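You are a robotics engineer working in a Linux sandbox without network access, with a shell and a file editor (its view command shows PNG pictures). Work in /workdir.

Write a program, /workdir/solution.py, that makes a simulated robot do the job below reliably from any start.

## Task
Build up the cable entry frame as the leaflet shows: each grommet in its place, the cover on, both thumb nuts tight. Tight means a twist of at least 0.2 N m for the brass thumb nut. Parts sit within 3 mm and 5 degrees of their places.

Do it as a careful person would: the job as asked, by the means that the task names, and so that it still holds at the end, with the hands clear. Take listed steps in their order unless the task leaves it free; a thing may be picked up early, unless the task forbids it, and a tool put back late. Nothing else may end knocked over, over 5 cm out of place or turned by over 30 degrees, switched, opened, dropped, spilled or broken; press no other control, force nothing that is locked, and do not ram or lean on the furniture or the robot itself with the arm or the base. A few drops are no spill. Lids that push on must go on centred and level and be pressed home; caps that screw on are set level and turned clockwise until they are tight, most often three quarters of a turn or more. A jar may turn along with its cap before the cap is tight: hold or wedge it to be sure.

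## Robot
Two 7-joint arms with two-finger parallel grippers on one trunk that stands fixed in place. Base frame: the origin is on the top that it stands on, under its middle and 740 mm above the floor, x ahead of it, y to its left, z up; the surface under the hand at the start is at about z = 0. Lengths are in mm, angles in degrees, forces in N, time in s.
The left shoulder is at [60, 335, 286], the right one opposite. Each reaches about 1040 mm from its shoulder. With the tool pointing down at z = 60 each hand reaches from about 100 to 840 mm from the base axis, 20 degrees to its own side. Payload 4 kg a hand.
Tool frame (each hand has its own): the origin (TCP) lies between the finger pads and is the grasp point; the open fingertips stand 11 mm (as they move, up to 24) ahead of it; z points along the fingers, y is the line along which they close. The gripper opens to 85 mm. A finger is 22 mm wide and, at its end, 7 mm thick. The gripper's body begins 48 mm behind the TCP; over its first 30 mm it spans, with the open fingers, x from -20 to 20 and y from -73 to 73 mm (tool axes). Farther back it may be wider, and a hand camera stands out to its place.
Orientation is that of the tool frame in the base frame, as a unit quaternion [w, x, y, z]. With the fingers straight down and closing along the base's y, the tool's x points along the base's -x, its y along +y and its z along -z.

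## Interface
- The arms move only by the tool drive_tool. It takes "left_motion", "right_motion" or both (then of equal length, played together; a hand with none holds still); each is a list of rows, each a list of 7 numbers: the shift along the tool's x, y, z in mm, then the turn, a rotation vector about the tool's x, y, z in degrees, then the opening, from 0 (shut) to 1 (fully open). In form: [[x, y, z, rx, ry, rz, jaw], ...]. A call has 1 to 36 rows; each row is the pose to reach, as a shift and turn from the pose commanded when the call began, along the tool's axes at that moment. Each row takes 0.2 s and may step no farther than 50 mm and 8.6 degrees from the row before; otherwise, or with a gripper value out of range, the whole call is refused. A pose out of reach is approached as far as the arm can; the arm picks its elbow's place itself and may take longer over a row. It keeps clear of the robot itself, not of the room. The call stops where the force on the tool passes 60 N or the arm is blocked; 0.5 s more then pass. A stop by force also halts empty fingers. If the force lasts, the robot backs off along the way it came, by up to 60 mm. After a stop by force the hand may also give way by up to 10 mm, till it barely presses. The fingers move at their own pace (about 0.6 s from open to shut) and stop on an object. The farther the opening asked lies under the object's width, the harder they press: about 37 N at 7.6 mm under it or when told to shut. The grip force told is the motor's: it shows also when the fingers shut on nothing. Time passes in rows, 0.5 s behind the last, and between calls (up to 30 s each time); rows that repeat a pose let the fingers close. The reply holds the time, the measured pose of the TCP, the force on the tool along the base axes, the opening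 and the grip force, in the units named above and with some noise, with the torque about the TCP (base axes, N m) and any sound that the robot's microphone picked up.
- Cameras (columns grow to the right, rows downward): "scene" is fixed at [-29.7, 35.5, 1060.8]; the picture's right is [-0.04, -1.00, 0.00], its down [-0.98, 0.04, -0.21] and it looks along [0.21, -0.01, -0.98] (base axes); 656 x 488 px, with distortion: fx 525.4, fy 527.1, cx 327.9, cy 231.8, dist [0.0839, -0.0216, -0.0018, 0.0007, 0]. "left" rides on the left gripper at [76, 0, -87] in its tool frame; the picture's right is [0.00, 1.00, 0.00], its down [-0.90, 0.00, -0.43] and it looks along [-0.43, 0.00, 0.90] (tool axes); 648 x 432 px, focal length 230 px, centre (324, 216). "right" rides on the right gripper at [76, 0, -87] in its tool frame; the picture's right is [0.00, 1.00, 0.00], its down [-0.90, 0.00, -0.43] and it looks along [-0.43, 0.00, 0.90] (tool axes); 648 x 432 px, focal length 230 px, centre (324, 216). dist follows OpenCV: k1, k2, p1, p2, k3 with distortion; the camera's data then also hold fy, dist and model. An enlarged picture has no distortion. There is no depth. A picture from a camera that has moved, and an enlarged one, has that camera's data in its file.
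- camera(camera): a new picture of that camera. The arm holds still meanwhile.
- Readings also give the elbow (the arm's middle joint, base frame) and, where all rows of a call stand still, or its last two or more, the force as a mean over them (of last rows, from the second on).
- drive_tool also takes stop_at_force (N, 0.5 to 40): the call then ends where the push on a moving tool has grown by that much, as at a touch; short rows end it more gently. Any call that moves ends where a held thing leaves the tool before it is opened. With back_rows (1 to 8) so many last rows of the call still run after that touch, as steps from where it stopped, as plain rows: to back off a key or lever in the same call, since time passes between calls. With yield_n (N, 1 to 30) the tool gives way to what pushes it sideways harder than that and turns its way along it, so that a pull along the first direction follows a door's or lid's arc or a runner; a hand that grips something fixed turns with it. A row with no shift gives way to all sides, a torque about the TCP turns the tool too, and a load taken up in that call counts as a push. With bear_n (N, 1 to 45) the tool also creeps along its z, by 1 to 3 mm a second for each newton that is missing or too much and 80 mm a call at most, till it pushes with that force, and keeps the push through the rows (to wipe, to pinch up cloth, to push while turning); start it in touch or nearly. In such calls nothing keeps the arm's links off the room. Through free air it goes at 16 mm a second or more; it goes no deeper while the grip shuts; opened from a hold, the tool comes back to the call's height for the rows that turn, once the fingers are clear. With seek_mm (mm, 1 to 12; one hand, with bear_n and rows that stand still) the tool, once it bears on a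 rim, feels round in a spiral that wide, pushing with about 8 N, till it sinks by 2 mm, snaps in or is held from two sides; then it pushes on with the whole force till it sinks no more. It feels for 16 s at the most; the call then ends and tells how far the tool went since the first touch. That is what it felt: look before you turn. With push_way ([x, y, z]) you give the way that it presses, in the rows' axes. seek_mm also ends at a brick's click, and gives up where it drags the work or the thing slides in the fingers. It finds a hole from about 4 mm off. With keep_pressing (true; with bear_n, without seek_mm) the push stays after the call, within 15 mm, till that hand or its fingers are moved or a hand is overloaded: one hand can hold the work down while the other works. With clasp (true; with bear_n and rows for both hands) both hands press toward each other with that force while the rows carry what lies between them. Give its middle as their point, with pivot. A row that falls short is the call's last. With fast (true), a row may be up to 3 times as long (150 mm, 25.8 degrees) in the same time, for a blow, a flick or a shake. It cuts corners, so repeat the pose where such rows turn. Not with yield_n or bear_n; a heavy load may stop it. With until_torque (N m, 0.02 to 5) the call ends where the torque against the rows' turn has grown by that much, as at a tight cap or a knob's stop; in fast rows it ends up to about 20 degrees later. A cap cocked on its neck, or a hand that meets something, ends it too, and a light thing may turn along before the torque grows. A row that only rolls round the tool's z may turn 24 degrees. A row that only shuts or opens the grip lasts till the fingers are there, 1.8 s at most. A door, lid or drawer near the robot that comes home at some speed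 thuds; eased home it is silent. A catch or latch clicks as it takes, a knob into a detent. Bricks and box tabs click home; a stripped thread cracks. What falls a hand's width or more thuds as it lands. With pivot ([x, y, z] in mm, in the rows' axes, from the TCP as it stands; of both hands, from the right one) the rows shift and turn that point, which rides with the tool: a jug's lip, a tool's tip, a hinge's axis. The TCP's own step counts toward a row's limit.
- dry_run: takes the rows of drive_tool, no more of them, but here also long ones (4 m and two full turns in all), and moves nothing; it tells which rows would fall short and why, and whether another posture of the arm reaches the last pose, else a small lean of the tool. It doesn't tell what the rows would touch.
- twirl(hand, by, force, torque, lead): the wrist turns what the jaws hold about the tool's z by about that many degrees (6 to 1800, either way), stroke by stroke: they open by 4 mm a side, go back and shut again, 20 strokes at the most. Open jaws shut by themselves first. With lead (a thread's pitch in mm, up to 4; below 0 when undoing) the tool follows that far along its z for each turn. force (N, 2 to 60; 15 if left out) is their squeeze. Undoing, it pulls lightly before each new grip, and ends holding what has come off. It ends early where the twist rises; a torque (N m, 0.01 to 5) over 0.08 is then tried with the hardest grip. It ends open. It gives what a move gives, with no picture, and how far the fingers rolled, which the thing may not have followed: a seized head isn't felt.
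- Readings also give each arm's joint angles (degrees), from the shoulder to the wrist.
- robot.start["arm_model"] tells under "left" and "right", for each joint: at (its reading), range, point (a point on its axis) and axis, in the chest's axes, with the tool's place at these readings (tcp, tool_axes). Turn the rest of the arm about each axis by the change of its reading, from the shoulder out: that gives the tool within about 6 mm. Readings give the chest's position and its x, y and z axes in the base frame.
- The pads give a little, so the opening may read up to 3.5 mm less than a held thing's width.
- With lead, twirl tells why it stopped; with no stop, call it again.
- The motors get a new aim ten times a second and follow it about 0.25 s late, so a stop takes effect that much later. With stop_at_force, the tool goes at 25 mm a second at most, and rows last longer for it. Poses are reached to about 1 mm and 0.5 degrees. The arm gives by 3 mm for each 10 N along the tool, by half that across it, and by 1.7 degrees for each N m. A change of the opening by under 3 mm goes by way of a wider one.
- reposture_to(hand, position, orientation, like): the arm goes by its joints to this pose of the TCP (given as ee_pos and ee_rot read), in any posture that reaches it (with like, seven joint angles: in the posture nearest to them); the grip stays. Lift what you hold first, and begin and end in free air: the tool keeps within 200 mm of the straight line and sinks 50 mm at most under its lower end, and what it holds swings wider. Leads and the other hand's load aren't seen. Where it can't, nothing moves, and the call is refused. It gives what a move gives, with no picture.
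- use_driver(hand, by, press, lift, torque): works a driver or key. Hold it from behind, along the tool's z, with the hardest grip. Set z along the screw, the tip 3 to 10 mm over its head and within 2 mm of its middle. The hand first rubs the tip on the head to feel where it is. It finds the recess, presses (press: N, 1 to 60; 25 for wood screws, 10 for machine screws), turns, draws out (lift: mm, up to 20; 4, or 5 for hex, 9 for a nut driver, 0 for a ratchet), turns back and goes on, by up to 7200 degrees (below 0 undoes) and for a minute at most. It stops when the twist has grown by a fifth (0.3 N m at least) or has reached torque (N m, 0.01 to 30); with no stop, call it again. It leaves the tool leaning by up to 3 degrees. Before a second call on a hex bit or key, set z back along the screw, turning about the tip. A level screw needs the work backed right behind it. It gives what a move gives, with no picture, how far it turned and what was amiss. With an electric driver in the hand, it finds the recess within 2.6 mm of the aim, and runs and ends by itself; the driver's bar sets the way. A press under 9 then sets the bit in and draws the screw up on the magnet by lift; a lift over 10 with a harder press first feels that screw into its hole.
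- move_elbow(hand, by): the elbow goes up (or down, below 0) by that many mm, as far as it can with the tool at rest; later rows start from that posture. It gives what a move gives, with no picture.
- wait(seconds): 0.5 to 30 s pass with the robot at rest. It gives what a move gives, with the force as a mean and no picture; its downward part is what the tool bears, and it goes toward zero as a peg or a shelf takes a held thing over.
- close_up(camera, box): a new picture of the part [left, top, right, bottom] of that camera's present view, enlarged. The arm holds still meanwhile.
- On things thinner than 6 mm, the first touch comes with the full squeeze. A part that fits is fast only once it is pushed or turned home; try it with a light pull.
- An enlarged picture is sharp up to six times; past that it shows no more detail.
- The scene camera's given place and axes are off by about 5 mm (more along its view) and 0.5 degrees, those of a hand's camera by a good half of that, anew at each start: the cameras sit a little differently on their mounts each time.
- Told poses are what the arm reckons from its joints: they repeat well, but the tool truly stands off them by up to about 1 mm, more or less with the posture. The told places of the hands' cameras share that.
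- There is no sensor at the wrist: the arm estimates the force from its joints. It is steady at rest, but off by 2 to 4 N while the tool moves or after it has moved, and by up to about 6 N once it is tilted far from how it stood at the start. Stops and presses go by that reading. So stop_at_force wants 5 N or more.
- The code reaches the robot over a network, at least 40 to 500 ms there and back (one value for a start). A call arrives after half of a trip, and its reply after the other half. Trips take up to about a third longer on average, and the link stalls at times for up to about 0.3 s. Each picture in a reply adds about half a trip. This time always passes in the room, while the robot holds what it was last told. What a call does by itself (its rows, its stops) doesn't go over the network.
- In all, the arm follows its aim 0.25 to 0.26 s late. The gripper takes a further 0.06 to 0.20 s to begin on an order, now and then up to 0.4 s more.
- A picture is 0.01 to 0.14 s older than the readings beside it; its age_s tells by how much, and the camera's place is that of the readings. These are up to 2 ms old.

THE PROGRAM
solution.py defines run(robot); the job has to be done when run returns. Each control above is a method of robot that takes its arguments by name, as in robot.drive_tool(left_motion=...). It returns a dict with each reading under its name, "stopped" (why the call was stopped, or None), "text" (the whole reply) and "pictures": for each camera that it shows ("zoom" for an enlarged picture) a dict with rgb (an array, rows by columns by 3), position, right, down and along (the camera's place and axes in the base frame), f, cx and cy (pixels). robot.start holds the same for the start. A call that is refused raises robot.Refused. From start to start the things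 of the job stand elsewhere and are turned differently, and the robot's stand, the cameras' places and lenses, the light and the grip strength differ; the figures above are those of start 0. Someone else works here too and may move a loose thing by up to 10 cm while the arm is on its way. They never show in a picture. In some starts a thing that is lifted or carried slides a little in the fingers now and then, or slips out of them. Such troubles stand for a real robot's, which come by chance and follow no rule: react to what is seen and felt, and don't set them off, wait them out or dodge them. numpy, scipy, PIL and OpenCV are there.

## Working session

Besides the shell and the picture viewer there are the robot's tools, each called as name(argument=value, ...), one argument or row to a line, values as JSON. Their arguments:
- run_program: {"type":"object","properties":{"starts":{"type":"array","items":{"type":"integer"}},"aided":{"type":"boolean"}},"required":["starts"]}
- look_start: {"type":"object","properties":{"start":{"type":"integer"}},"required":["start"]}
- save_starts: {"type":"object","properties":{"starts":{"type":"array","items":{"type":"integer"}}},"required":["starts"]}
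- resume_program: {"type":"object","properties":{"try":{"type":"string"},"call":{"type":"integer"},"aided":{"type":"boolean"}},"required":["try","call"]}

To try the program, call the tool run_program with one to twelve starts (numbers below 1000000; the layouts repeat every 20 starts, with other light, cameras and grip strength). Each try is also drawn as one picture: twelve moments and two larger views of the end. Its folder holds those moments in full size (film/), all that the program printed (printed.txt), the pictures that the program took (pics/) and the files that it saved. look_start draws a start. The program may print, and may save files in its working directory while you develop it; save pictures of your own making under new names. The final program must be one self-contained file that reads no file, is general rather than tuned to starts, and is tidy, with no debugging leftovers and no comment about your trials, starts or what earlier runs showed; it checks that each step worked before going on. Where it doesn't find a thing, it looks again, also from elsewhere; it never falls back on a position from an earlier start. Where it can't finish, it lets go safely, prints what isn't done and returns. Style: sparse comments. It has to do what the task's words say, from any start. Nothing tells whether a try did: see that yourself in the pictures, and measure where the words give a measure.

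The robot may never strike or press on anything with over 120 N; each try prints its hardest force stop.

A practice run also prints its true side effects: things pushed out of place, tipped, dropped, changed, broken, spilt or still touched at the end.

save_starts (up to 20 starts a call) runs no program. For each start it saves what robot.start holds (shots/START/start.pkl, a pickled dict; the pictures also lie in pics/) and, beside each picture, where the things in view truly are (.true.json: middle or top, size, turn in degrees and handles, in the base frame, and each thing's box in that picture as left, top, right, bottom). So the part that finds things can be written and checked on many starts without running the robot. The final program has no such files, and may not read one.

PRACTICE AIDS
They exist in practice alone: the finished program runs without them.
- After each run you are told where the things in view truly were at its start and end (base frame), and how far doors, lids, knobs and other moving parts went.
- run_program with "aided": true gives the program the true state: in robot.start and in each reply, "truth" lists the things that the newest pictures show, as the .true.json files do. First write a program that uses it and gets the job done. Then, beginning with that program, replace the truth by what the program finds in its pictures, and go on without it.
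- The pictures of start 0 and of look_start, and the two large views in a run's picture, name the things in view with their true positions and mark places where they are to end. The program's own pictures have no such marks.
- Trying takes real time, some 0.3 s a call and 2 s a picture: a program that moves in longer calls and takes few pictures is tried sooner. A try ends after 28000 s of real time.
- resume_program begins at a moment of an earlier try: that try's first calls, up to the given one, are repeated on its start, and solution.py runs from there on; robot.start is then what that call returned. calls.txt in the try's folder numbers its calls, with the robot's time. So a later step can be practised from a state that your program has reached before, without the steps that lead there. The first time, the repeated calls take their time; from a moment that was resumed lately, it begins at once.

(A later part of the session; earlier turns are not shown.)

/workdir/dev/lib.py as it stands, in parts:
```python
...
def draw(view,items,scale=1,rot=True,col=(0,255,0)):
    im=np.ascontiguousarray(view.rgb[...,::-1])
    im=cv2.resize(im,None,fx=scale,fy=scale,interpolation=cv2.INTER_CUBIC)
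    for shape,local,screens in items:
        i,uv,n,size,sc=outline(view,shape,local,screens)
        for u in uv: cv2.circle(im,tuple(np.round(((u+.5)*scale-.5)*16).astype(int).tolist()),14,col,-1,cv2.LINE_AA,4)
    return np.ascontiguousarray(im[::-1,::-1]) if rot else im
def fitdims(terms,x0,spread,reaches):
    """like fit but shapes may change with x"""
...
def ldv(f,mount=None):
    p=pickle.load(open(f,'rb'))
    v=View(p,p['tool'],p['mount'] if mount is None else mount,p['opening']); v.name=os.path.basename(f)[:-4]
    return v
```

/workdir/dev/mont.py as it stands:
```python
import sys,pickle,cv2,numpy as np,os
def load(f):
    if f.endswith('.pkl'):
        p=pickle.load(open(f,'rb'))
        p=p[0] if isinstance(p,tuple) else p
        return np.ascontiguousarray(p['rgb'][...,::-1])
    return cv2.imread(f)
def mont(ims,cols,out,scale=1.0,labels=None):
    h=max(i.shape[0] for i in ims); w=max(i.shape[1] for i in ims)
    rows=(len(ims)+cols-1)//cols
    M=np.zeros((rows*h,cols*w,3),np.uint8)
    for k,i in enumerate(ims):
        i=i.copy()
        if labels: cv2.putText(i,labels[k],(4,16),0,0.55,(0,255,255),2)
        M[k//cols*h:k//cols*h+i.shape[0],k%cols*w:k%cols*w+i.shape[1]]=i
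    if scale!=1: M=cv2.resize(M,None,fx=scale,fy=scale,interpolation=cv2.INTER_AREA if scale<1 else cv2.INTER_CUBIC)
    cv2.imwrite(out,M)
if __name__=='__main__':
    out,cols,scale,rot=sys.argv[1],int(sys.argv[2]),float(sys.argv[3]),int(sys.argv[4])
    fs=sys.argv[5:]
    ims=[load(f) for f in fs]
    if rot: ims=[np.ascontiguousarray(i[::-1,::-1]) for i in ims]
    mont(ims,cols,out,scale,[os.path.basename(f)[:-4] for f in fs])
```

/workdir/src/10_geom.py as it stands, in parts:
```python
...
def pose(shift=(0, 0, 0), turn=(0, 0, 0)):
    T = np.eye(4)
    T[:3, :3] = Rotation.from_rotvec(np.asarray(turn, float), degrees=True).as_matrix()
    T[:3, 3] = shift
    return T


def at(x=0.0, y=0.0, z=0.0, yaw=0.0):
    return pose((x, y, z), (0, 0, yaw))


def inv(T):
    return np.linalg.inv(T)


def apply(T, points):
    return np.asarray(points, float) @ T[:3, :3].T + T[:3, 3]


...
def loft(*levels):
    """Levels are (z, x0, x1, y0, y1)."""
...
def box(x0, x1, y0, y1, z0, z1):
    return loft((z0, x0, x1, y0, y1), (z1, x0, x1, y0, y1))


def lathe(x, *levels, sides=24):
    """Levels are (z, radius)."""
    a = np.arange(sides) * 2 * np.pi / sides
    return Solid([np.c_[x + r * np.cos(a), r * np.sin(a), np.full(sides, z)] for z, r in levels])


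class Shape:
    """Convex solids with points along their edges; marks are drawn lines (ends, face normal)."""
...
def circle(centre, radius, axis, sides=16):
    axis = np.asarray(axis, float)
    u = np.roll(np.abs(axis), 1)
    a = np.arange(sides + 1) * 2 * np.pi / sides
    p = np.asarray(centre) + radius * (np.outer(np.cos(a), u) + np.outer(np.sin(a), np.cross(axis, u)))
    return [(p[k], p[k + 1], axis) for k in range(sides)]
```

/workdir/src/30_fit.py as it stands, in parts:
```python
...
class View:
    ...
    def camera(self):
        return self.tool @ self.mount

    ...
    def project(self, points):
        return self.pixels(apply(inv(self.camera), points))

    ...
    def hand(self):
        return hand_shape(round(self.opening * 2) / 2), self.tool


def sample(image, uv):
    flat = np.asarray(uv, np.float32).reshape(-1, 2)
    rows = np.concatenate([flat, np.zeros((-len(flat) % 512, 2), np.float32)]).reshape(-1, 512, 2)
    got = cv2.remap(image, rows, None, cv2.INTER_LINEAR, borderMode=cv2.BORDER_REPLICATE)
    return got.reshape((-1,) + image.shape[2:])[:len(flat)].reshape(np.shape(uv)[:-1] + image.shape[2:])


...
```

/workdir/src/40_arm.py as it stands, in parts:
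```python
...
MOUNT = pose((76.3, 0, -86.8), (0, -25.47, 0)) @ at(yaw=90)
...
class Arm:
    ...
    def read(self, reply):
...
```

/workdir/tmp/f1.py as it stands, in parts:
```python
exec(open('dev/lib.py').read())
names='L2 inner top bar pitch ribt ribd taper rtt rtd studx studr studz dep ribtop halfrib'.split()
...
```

```bash
cd /workdir; R=$(ls -d runs/*|tail -1); cut -c1-250 $R/printed.txt | sed -n '1,14p;26,50p'; python3 dev/mont.py tmp/a.png 3 1 1 $R/blue*.pkl $R/cov*.pkl;  python3 dev/mont.py tmp/b.png 2 1.4 1 $R/other?.pkl
```

```text
 right t 3.0 p [ 329.9 -400.1  330.1] err [-0.1 -0.1  0.1] yaw -90.2 [ 0.16  0.16 -0.  ] F [-1.1  1.   0.1] T [-0.16 -0.17 -0.12] open 85.0 grip 0.1 q [-31.8, -3.7, -15.4, 105.7, -1.3, 77.8, 106.5]  
 left t 6.6 p [309.8  90.6 200. ] err [-0.2  0.6  0. ] yaw 90.2 [ 0.08 -0.08 -0.  ] F [0.2 0.1 1.5] T [-0.05  0.03  0.11] open 85.0 grip 0.1 q [26.7, 14.2, -20.4, 113.0, 6.0, 54.0, 39.7]  
 left t 22.4 p [310.3  90.3 125.1] err [0.3 0.3 0.1] yaw 90.1 [ 0.08 -0.08 -0.  ] F [ 0.4 -0.4  1.2] T [0.04 0.02 0.  ] open 85.0 grip 0.0 q [29.2, 22.2, -18.5, 119.7, 10.8, 39.7, 35.1]  
 left t 24.8 p [309.6  90.2 280.4] err [-0.4  0.2  0.4] yaw 90.1 [ 0.08 -0.08 -0.  ] F [ 0.6 -0.5  0.6] T [ 0.1   0.02 -0.02] open 85.0 grip 0.1 q [24.6, 8.5, -21.8, 103.2, 3.3, 69.0, 42.5]  
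 left t 27.2 p [210.   29.8 200.5] err [ 0.  -0.2  0.5] yaw 90.2 [ 0.16 -0.   -0.  ] F [0.9 0.  1.2] T [ 0.01  0.18 -0.01] open 85.0 grip 0.2 q [40.0, 13.6, -27.8, 114.5, 7.7, 53.7, 18.1]  
 left t 29.9 p [410.3  30.3 200. ] err [0.3 0.3 0. ] yaw 90.1 [ 0.08 -0.08 -0.  ] F [ 0.7 -1.5  2. ] T [ 0.29  0.05 -0.02] open 85.0 grip 0.0 q [25.8, 28.3, -21.8, 92.2, 11.5, 61.8, 39.1]  
 left t 34.3 p [280.1  89.4 125.3] err [ 0.1 -0.6  0.3] yaw 179.9 [ 0.11  0.   -0.  ] F [1.2 0.5 1.3] T [-0.08  0.12 -0.06] open 85.0 grip 0.1 q [46.2, 18.7, -1.4, 123.9, 0.6, 37.3, -47.8]  
 left t 36.9 p [180.   10.9 259.5] err [ 0.   0.9 -0.5] yaw 179.9 [ 0.11  0.   -0.  ] F [ 0.6 -0.4  0.7] T [0.03 0.14 0.06] open 85.0 grip 0.0 q [62.2, 7.9, -7.9, 107.3, 1.2, 64.7, -70.4]  
 left t 39.5 p [310.2 170.3 199.6] err [ 0.2  0.3 -0.4] yaw 179.9 [ 0.11  0.   -0.  ] F [0.6 0.5 0.6] T [-0.11  0.07 -0.03] open 85.0 grip 0.1 q [37.8, 6.6, 6.1, 121.6, -1.0, 51.7, -30.9]  
 left t 43.6 p [310.5  90.1 135.4] err [0.5 0.1 0.4] yaw -90.2 [-0.08 -0.08  0.  ] F [ 1.3 -1.  -0.2] T [ 0.21  0.21 -0.06] open 85.0 grip 0.0 q [59.7, 20.0, 20.7, 120.0, -10.6, 41.7, -122.0]  
 left t 52.7 p [338.4  99.6 125. ] err [ 0.21 -0.66  0.  ] yaw 20.1 [-0.04 -0.23  0.  ] F [ 0.6 -0.8  2.1] T [0.   0.06 0.03] open 85.0 grip 0.0 q [7.3, 29.4, -44.1, 116.8, 29.2, 44.9, 90.8]  
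 left t 54.9 p [253.6  69.8 219.9] err [-0.02  0.32 -0.1 ] yaw 20.1 [-0.04 -0.23  0.  ] F [ 1.1 -1.2  0.9] T [0.1  0.14 0.02] open 85.0 grip 0.1 q [7.8, 15.2, -55.0, 113.7, 14.9, 58.2, 90.1]  
 left t 57.8 p [330.3 400.8 330.1] err [0.3 0.8 0.1] yaw 90.2 [ 0.    0.32 -0.  ] F [0.6 0.1 1. ] T [-0.04  0.04  0.09] open 85.0 grip 0.1 q [-35.0, -3.4, -18.1, 105.4, -1.5, 78.0, 107.0]  
 right t 61.4 p [309.9  90.  199.8] err [-0.1  0.  -0.2] yaw -90.0 [ 0.24  0.08 -0.  ] F [-1.6 -1.1 -0.1] T [-0.17 -0.53 -0.09] open 85.0 grip 0.1 q [35.2, 35.5, -39.8, 86.4, 24.0, 66.6, 10.7]  
 left t 116.7 p [438.  370.5  49.9] err [ 0.  -0.5 -0.1] yaw 59.9 [-0.16 -0.04 -0.  ] F [ 0.8 -0.4  1.1] T [0.06 0.09 0.01] open 85.0 grip 0.1 q [-19.2, 35.2, -17.9, 117.9, 20.7, 29.8, 106.5]  
 left t 121.8 p [438.3 370.6  50. ] err [ 0.3 -0.4  0. ] yaw 149.9 [ 0.08  0.14 -0.  ] F [ 0.2 -0.3  1.5] T [-0.02  0.05 -0.04] open 85.0 grip 0.0 q [-9.1, 33.7, -3.6, 118.2, 4.0, 28.2, 32.7]  
 left t 126.8 p [423.1 344.9  49.7] err [ 0.1  -0.12 -0.3 ] yaw -120.2 [ 0.1  -0.06 -0.  ] F [ 1.  -0.6  1.4] T [ 0.07  0.03 -0.01] open 85.0 grip 0.2 q [4.5, 32.3, 9.7, 121.8, -11.8, 26.7, -45.6]  
 left t 133.7 p [421.  417.9  90.1] err [ 0.1  -0.08  0.1 ] yaw 110.0 [-0.07  0.09  0.  ] F [0.8 0.3 1.3] T [-0.08  0.13  0.03] open 85.0 grip 0.0 q [-19.2, 27.8, -7.1, 118.0, 5.8, 34.4, 78.3]  
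 left t 137.7 p [422.  328.5  34.8] err [ 0.13 -0.49 -0.2 ] yaw 68.9 [ -0.23 -20.09  -0.  ] F [ 1.6 -1.1  1.1] T [0.02 0.1  0.2 ] open 85.0 grip 0.1 q [17.2, 36.0, 0.2, 127.2, 54.1, 24.9, 42.8]  
 left t 142.8 p [480.4 354.6  34.5] err [ 0.39 -0.27 -0.5 ] yaw 158.8 [ -0.05 -19.81   0.  ] F [1.5 0.2 2.1] T [0.03 0.08 0.12] open 85.0 grip 0.0 q [3.3, 48.4, 3.3, 91.2, 5.1, 59.2, 17.1]  
 left t 148.9 p [498.1 342.6  50.3] err [ 0.1 -0.4  0.3] yaw 60.0 [-0.14  0.21 -0.  ] F [-0.1 -0.8  0.9] T [0.07 0.04 0.08] open 85.0 grip 0.0 q [-15.1, 39.9, -19.5, 106.7, 20.6, 36.8, 103.2]  
 left t 152.4 p [541.8 367.8  79.9] err [ 0.5 -0.2 -0.1] yaw 30.0 [0.03 0.11 0.  ] F [ 1.5 -0.8  0.7] T [0.17 0.17 0.07] open 85.0 grip 0.0 q [-21.7, 42.3, -27.2, 96.0, 24.5, 47.7, 133.8]  
 left t 161.7 p [498.8 343.1  60.2] err [0.8 0.1 0.2] yaw -107.1 [ 0.09 -0.07  0.  ] F [ 0.8 -0.5  1.5] T [ 0.05  0.09 -0.03] open 85.0 grip 0.1 q [9.7, 37.4, 17.2, 107.3, -17.2, 37.9, -55.1]  
 left t 169.9 p [485.3 300.1  34.6] err [ 0.46  0.13 -0.4 ] yaw 73.0 [  0.01 -19.92  -0.  ] F [1.7 0.8 2.4] T [-0.24  0.18  0.22] open 85.0 grip 0.1 q [13.5, 40.9, -6.7, 112.3, 44.3, 36.2, 50.1]  
 right t 191.3 p [350.  -60.2 289.7] err [ 0.  -0.2 -0.3] yaw 90.0 [ -0.17 -55.09   0.  ] F [-0.9 -2.1  0.3] T [ 0.02 -0.13 -0.21] open 85.0 grip 0.1 q [-20.7, 12.7, -27.6, 126.3, -63.8, 57.0, -51.8]  
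 left t 183.5 p [350.7 160.5 250.2] err [0.7 0.5 0.2] yaw 179.9 [-0.    0.11 -0.  ] F [ 1.3 -0.5  0.7] T [ 0.01  0.23 -0.01] open 40.2 grip 0.0 q [11.3, 8.8, -21.4, 108.8, 3.6, 62.9, -34.1]  
```

View /workdir/tmp/a.png

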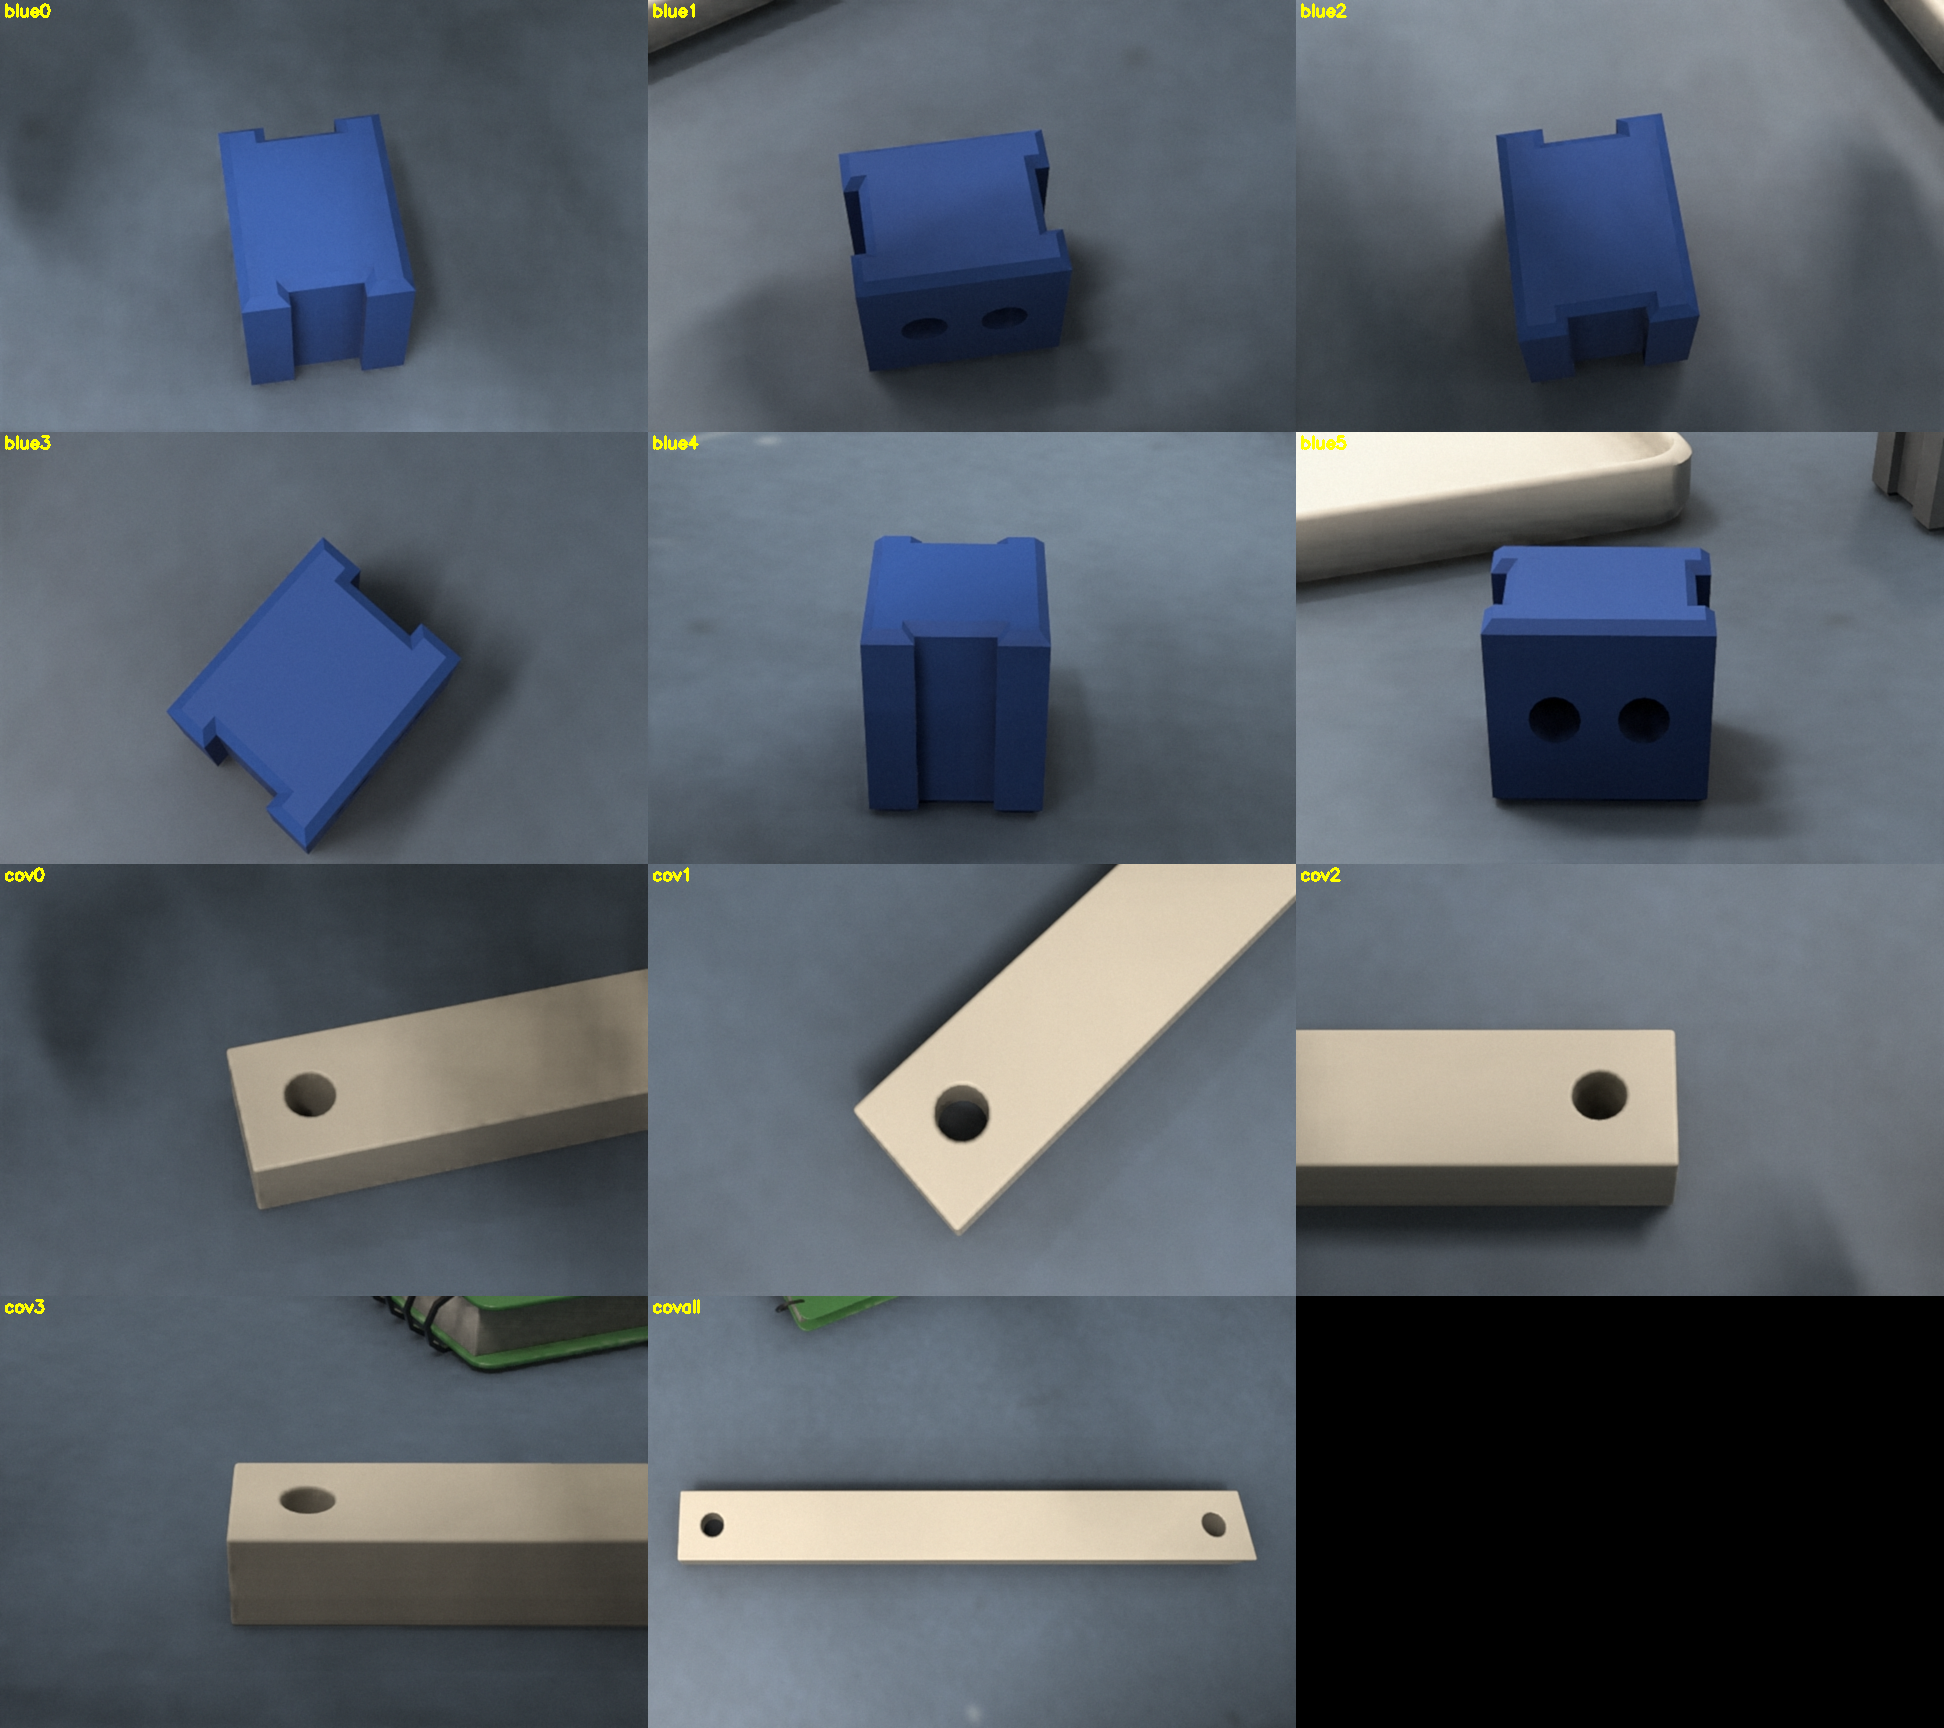

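View /workdir/tmp/b.png

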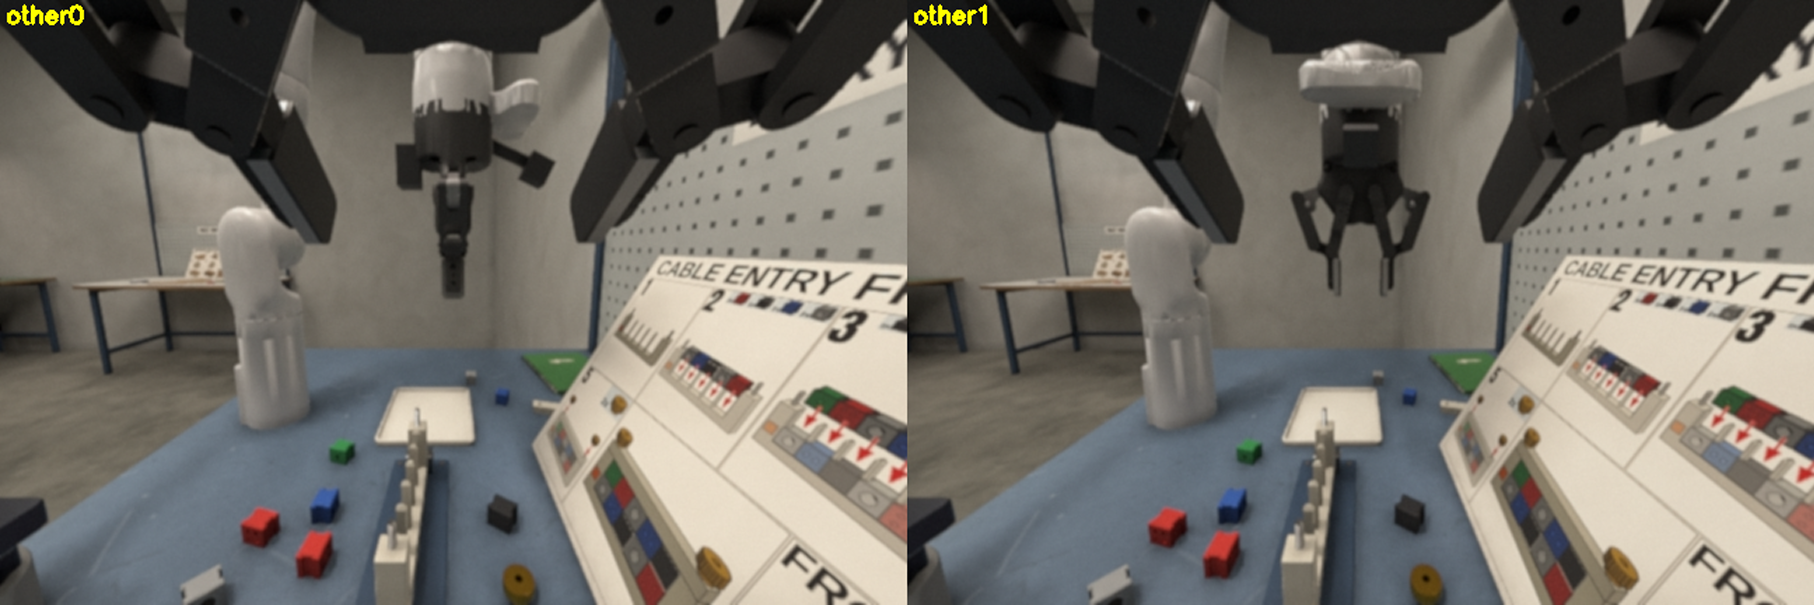

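```bash
cd /workdir; cat > tmp/f2.py <<'E'
exec(open('dev/lib.py').read())
R='runs/005_start0/'
ims=[]
for k in(0,1):
    v=ldv(R+f'other{k}.pkl');T=pickle.load(open(R+f'other{k}_T.pk','rb'))
    s=4
    a,z=np.meshgrid(np.arange(-110,110,1/s),np.arange(-220,40,1/s))
    P=np.stack([a,0*a,z] if k==0 else [0*a,a,z],-1)
    im=np.ascontiguousarray(sample(v.rgb,v.project(apply(T,P)))[...,::-1])
    im=(255*(im/255.)**.7).astype(np.uint8)
    for g in range(-100,101,20): cv2.line(im,((g+110)*s,0),((g+110)*s,2000),(0,255,0),1); cv2.putText(im,str(g),((g+110)*s,1030),0,.5,(0,0,255),1)
    for g in range(-200,41,20): cv2.line(im,(0,(g+220)*s),(2000,(g+220)*s),(0,255,0),1); cv2.putText(im,str(g),(0,(g+220)*s),0,.5,(0,0,255),1)
    ims.append(im); print(apply(inv(T),v.camera[:3,3]))
mont(ims,2,'tmp/a.png')
E
python3 tmp/f2.py; python3 dev/mont.py tmp/b.png 3 0.8 1 runs/005_start0/left_fing?.pkl
```

```text
[ -0.27 335.52 -26.37]
[334.88   1.03 -27.84]
```

View /workdir/tmp/a.png

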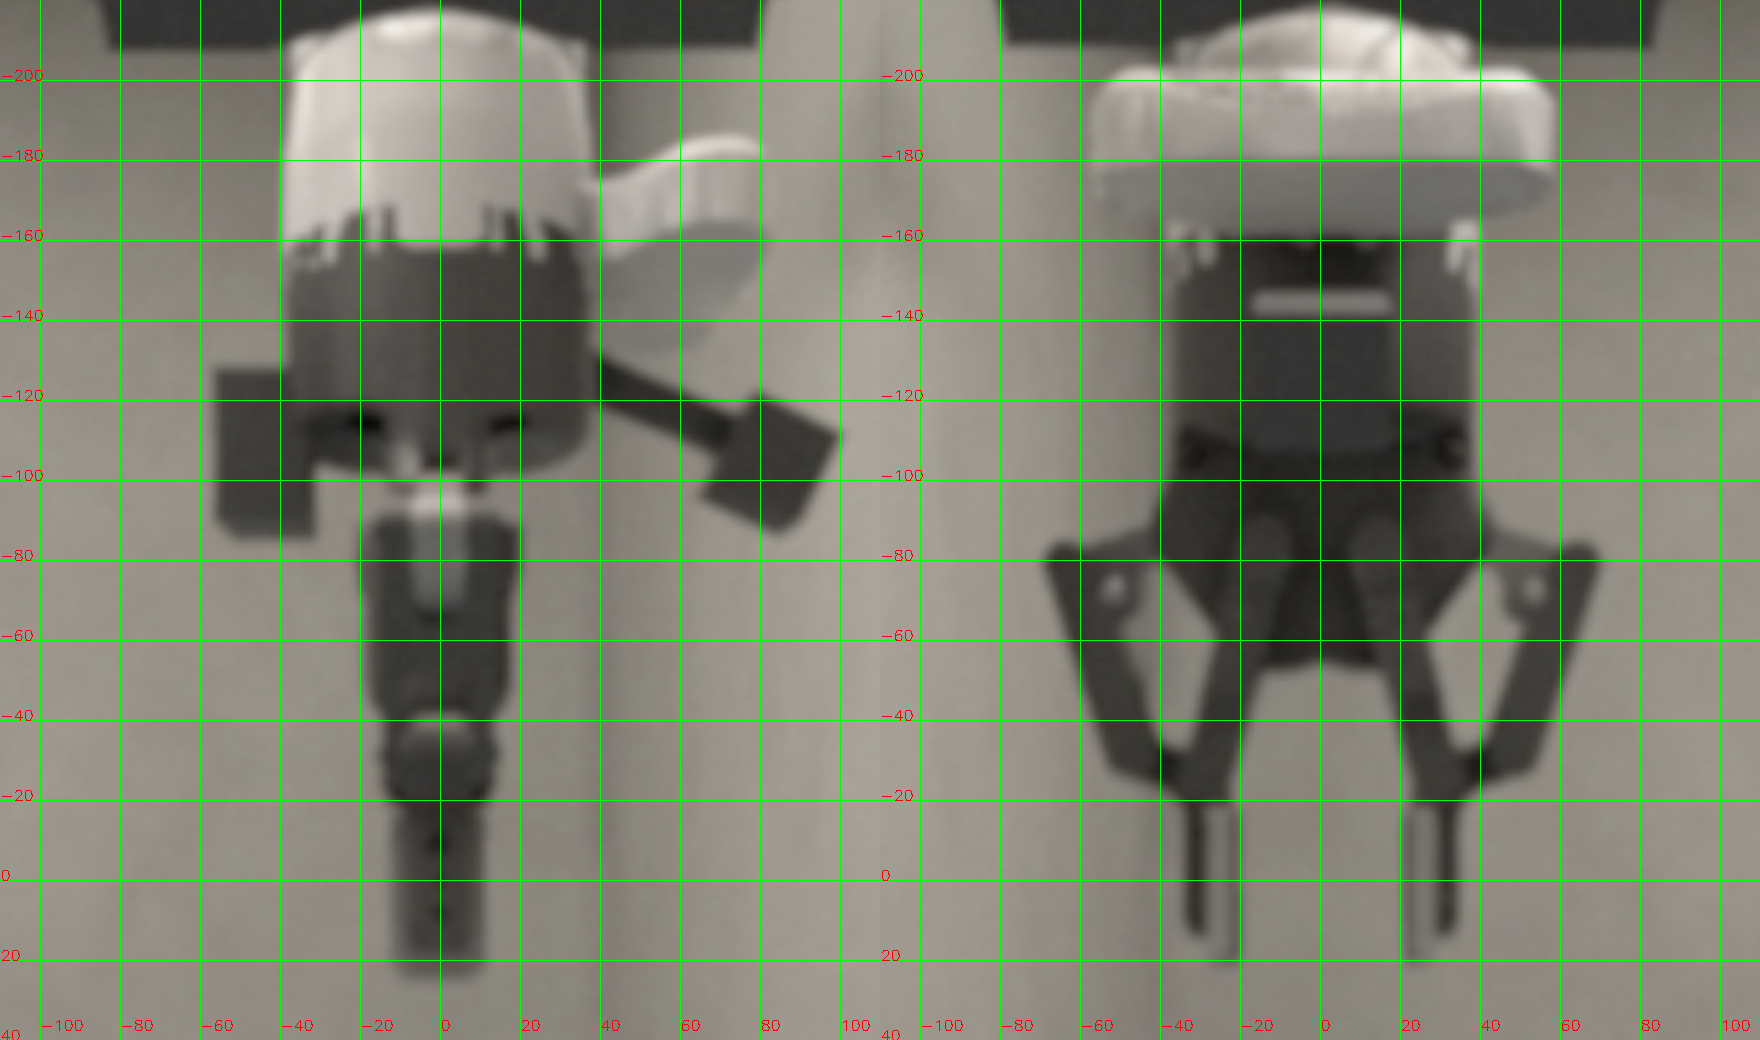

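View /workdir/tmp/b.png

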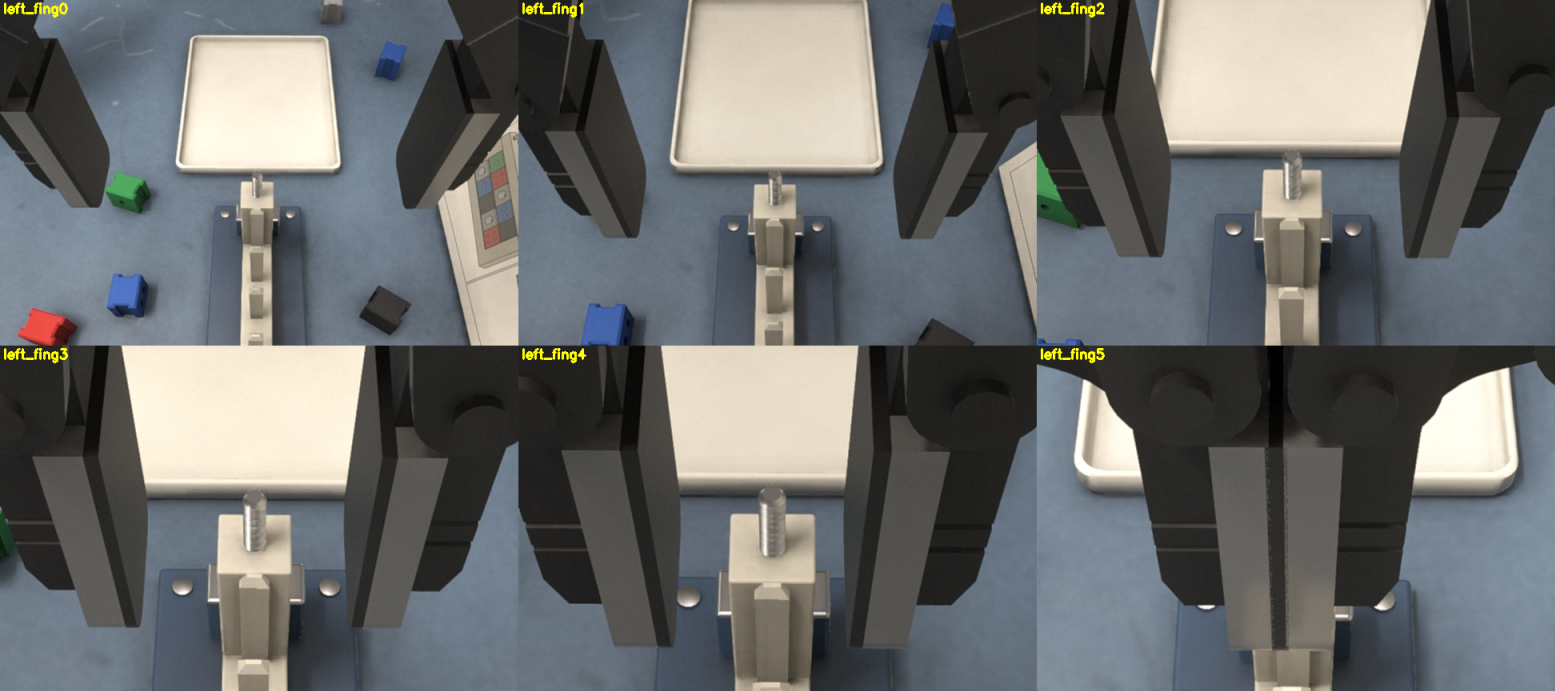

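```bash
cd /workdir; cat > tmp/f3.py <<'E'
exec(open('dev/lib.py').read())
import sys
h=sys.argv[1]
R='runs/005_start0/'
P=dict(L2=85.2,inner=65.6,top=79.5,bar=33.5,pitch=26,ribt=2.1,ribd=4,taper=3,rtt=.7,rtd=3.3,studx=75.3,studr=3,studz=99.7,dep=10,ribtop=79.5,hr=63,barh=10,
 tip=10.5,plen=37.5,pth=7.5,sil=1.3,gap=0,phw=11,cr=5,link=57.15,ly=37.6,
 gx=12.5,gy=10,gz=11.5,gc=1.2,gcz=1.2,gw=4.6,gd=10.2,
 cl=85,cw=10,ch=13,chx=75.3,chr=3.7,
 mx=0,my=0,mz=3 if h=='right' else -2,rx=0,ry=0,rz=0,Fx=310,Fy=90,Fa=-90,Gx=438,Gy=371,Ga=-111,Cx=570,Cy=321,Ca=163)
sp={k:1. for k in P}; sp.update(mx=3,my=3,mz=3,rx=.3,ry=.3,rz=.3,gz=.1,ch=.2,link=.3,ly=.5,cr=.5,Fx=3,Fy=3)
from types import SimpleNamespace as NS
@lru_cache(None)
def frame(*d):
    L2,inner,top,bar,pitch,ribt,ribd,taper,rtt,rtd,studx,studr,studz,dep,ribtop,hr,barh=d
    S=[box(-L2,L2,-dep,dep,bar-barh,bar)]
    for s in(-1,1):
        S.append(box(s*inner,s*L2,-dep,dep,bar,top))
        S.append(loft((bar,s*hr,s*inner,-ribd,ribd),(ribtop-taper,s*hr,s*inner,-ribd,ribd),(ribtop,s*(hr+ribt-rtt),s*inner,-rtd,rtd)))
        S.append(lathe(s*studx,(top,studr),(studz-1,studr),(studz,studr-.8),sides=16))
    for k in(-1.5,-.5,.5,1.5):
        x=k*pitch
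        S.append(loft((bar,x-ribt,x+ribt,-ribd,ribd),(ribtop-taper,x-ribt,x+ribt,-ribd,ribd),(ribtop,x-rtt,x+rtt,-rtd,rtd)))
    return Shape(S,plain=[box(s*76,s*101,-16,16,6,33) for s in(-1,1)])
@lru_cache(None)
def pads(w,tip,plen,pth,sil,gap,phw,cr,link,ly):
    t=tip+np.sqrt(link**2-(ly-(85-w)/2)**2)-np.sqrt(link**2-ly**2)
    S=[];M=[]
    for s in(-1,1):
        y0,y1=s*(w/2+gap),s*(w/2+gap+pth)
        lv=[(t-plen,-phw,phw,y0,y1)]+[(t-cr+cr*np.sin(a),-(phw-cr+cr*np.cos(a)),phw-cr+cr*np.cos(a),y0,y1) for a in np.radians([0,18,36,54,72,90])]
        S.append(loft(*lv)); y=y0+s*sil
        M.append(((phw,y,t-plen),(phw,y,t-cr),(1,0,0)))
    return Shape(S,M,step=1,plain=[box(-7.5,7.5,s*(w/2+7.6),s*(w/2+14),t-45,t-7) for s in(-1,1)])
@lru_cache(None)
def grom(gx,gy,gz,c,cz,gw,gd):
    def blk(x0,x1,y0,y1,cy0,cy1): return loft(*[(z,x0+k*c,x1-k*c,y0+k*cy0,y1-k*cy1) for z,k in((-gz,1),(-gz+cz,0),(gz-cz,0),(gz,1))])
    return Shape([blk(-gx,gx,gw,gy,c,c),blk(-gx,gx,-gy,-gw,c,c),blk(-gd,gd,-7,7,0,0)],step=1)
@lru_cache(None)
def cover(cl,cw,ch,chx,chr): return Shape([box(-cl,cl,-cw,cw,0,ch)],circle((chx,0,ch),chr,(0,0,1))+circle((-chx,0,ch),chr,(0,0,1)))
VF=[ldv(R+f'{h}_f{k}.pkl') for k in range(10)];VP=[ldv(R+f'{h}_fing{k}.pkl') for k in range(5)]
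VG=[ldv(R+f'blue{k}.pkl') for k in range(6)] if h=='left' else []
VC=[ldv(R+f'cov{k}.pkl') for k in(0,1,2,3,'all')] if h=='left' else []
VW=VF+VG+VC
keys=list(P);x0=np.r_[[P[k] for k in keys],np.zeros(3*len(VW))]
def terms(x):
    p=NS(**dict(zip(keys,x)));d=x[len(keys):].reshape(-1,3)
    M=MOUNT@pose((p.mx,p.my,p.mz),(p.rx,p.ry,p.rz));o=[]
    for v,e in zip(VW,d):
        if v in VF: sh,T=frame(*x[:17]),at(p.Fx,p.Fy,0,p.Fa)
        elif v in VG: sh,T=grom(*x[26:33]),at(p.Gx,p.Gy,p.gz,p.Ga)
        else: sh,T=cover(*x[33:38]),at(p.Cx,p.Cy,0,p.Ca)
        o.append((v,sh,inv(pose(e)@v.tool@M)@T,[v.hand()]))
    return o+[(v,pads(v.opening,*x[17:26]),inv(M),()) for v in VP]
s1=np.r_[[sp[k] if i>=38 else .001 for i,k in enumerate(keys)],np.full(3*len(VW),.3)]
x,s,sd=fitdims(terms,x0,s1,(5,4,3,2,1.5))
print(x[38:53],s)
x[53:]=0
x,s,sd=fitdims(terms,x,np.r_[[sp[k] for k in keys],np.full(3*len(VW),.2)],(1.5,1,.7,.5,.4,.3,.3))
print(s,' '.join(f'{k}={a:.2f}({b:.2f})' for k,a,b in zip(keys,x,sd)));print(x[53:].reshape(-1,3).T)
T=terms(x)
mont([draw(v,[(s,l,c)]) for v,s,l,c in T if v.name in('left_f0','left_f4','blue0','blue3','blue4','blue5','left_fing0','left_fing2','left_fing4')],3,f'tmp/a{h}.png') if h=='left' else 0
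E
(python3 tmp/f3.py left > tmp/l.txt &  python3 tmp/f3.py right > tmp/r.txt; wait); cat tmp/l.txt tmp/r.txt
```

```text
[  -1.71    3.21    1.27   -0.18   -0.01   -0.13  309.92   89.4   -90.21  438.37  370.62 -111.46  570.    321.06  162.99] 0.715100333249471
0.9000573108607631 L2=84.95(0.08) inner=65.58(0.07) top=78.44(0.20) bar=31.96(0.23) pitch=26.01(0.03) ribt=2.03(0.03) ribd=4.00(0.03) taper=2.97(0.19) rtt=0.74(0.05) rtd=2.17(0.10) studx=75.01(0.07) studr=2.90(0.03) studz=98.80(0.21) dep=10.01(0.02) ribtop=78.49(0.23) hr=63.04(0.07) barh=12.07(0.16) tip=10.74(0.22) plen=37.34(0.16) pth=6.58(0.04) sil=1.54(0.03) gap=0.05(0.02) phw=10.91(0.05) cr=4.87(0.25) link=57.20(0.29) ly=37.11(0.18) gx=12.59(0.03) gy=10.05(0.02) gz=11.57(0.04) gc=1.22(0.02) gcz=1.27(0.04) gw=4.41(0.03) gd=10.73(0.03) cl=85.00(0.13) cw=9.98(0.02) ch=12.81(0.10) chx=75.00(0.14) chr=3.52(0.05) mx=-1.88(0.06) my=3.24(0.09) mz=2.17(0.17) rx=-0.15(0.02) ry=0.05(0.02) rz=-0.26(0.03) Fx=310.10(0.07) Fy=89.55(0.07) Fa=-90.07(0.04) Gx=438.37(0.09) Gy=370.53(0.09) Ga=-111.50(0.09) Cx=570.03(0.15) Cy=321.28(0.12) Ca=163.15(0.04)
[[ 0.    0.19 -0.07 -0.1   0.01  0.08 -0.1  -0.11 -0.03  0.13 -0.07  0.07  0.03  0.03 -0.11  0.06  0.06 -0.02 -0.08 -0.01  0.04]
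 [-0.15  0.03  0.18 -0.04  0.13 -0.06 -0.1  -0.08  0.16 -0.07  0.11  0.04  0.19 -0.3   0.04 -0.07  0.02 -0.04  0.2   0.03 -0.22]
 [-0.01 -0.03  0.05  0.05 -0.02  0.02  0.18 -0.01 -0.08  0.01  0.01 -0.05 -0.04 -0.08  0.01 -0.05  0.02 -0.   -0.02  0.05 -0.06]]
[  -0.3    -0.19    4.63    0.2     0.12    0.13  309.83   90.05  -90.05  438.    371.   -111.    570.    321.    163.  ] 0.6603244148026564
0.8551619900134605 L2=84.99(0.08) inner=65.51(0.07) top=79.41(0.45) bar=32.93(0.45) pitch=26.02(0.03) ribt=2.02(0.03) ribd=3.94(0.03) taper=2.68(0.20) rtt=0.81(0.05) rtd=2.22(0.10) studx=75.06(0.07) studr=2.87(0.03) studz=99.74(0.45) dep=10.07(0.02) ribtop=79.44(0.46) hr=63.05(0.08) barh=12.25(0.16) tip=9.81(0.47) plen=37.35(0.14) pth=6.62(0.03) sil=1.51(0.03) gap=0.20(0.02) phw=10.87(0.04) cr=4.92(0.23) link=57.30(0.29) ly=36.98(0.17) gx=12.50(1.00) gy=10.00(1.00) gz=11.50(0.10) gc=1.20(1.00) gcz=1.20(1.00) gw=4.60(1.00) gd=10.20(1.00) cl=85.00(1.00) cw=10.00(1.00) ch=13.00(0.20) chx=75.30(1.00) chr=3.70(1.00) mx=-0.38(0.06) my=-0.09(0.21) mz=4.74(0.42) rx=0.25(0.02) ry=0.14(0.03) rz=0.12(0.03) Fx=309.88(0.07) Fy=90.10(0.07) Fa=-90.04(0.04) Gx=438.00(1.00) Gy=371.00(1.00) Ga=-111.00(1.00) Cx=570.00(1.00) Cy=321.00(1.00) Ca=163.00(1.00)
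[[ 0.02 -0.05 -0.04  0.19  0.05  0.12 -0.01 -0.03 -0.12 -0.13]
 [-0.02 -0.1  -0.03  0.09 -0.07  0.04  0.08  0.13 -0.01 -0.12]
 [-0.03 -0.03  0.06  0.08 -0.11  0.03  0.1   0.02 -0.07 -0.02]]
```

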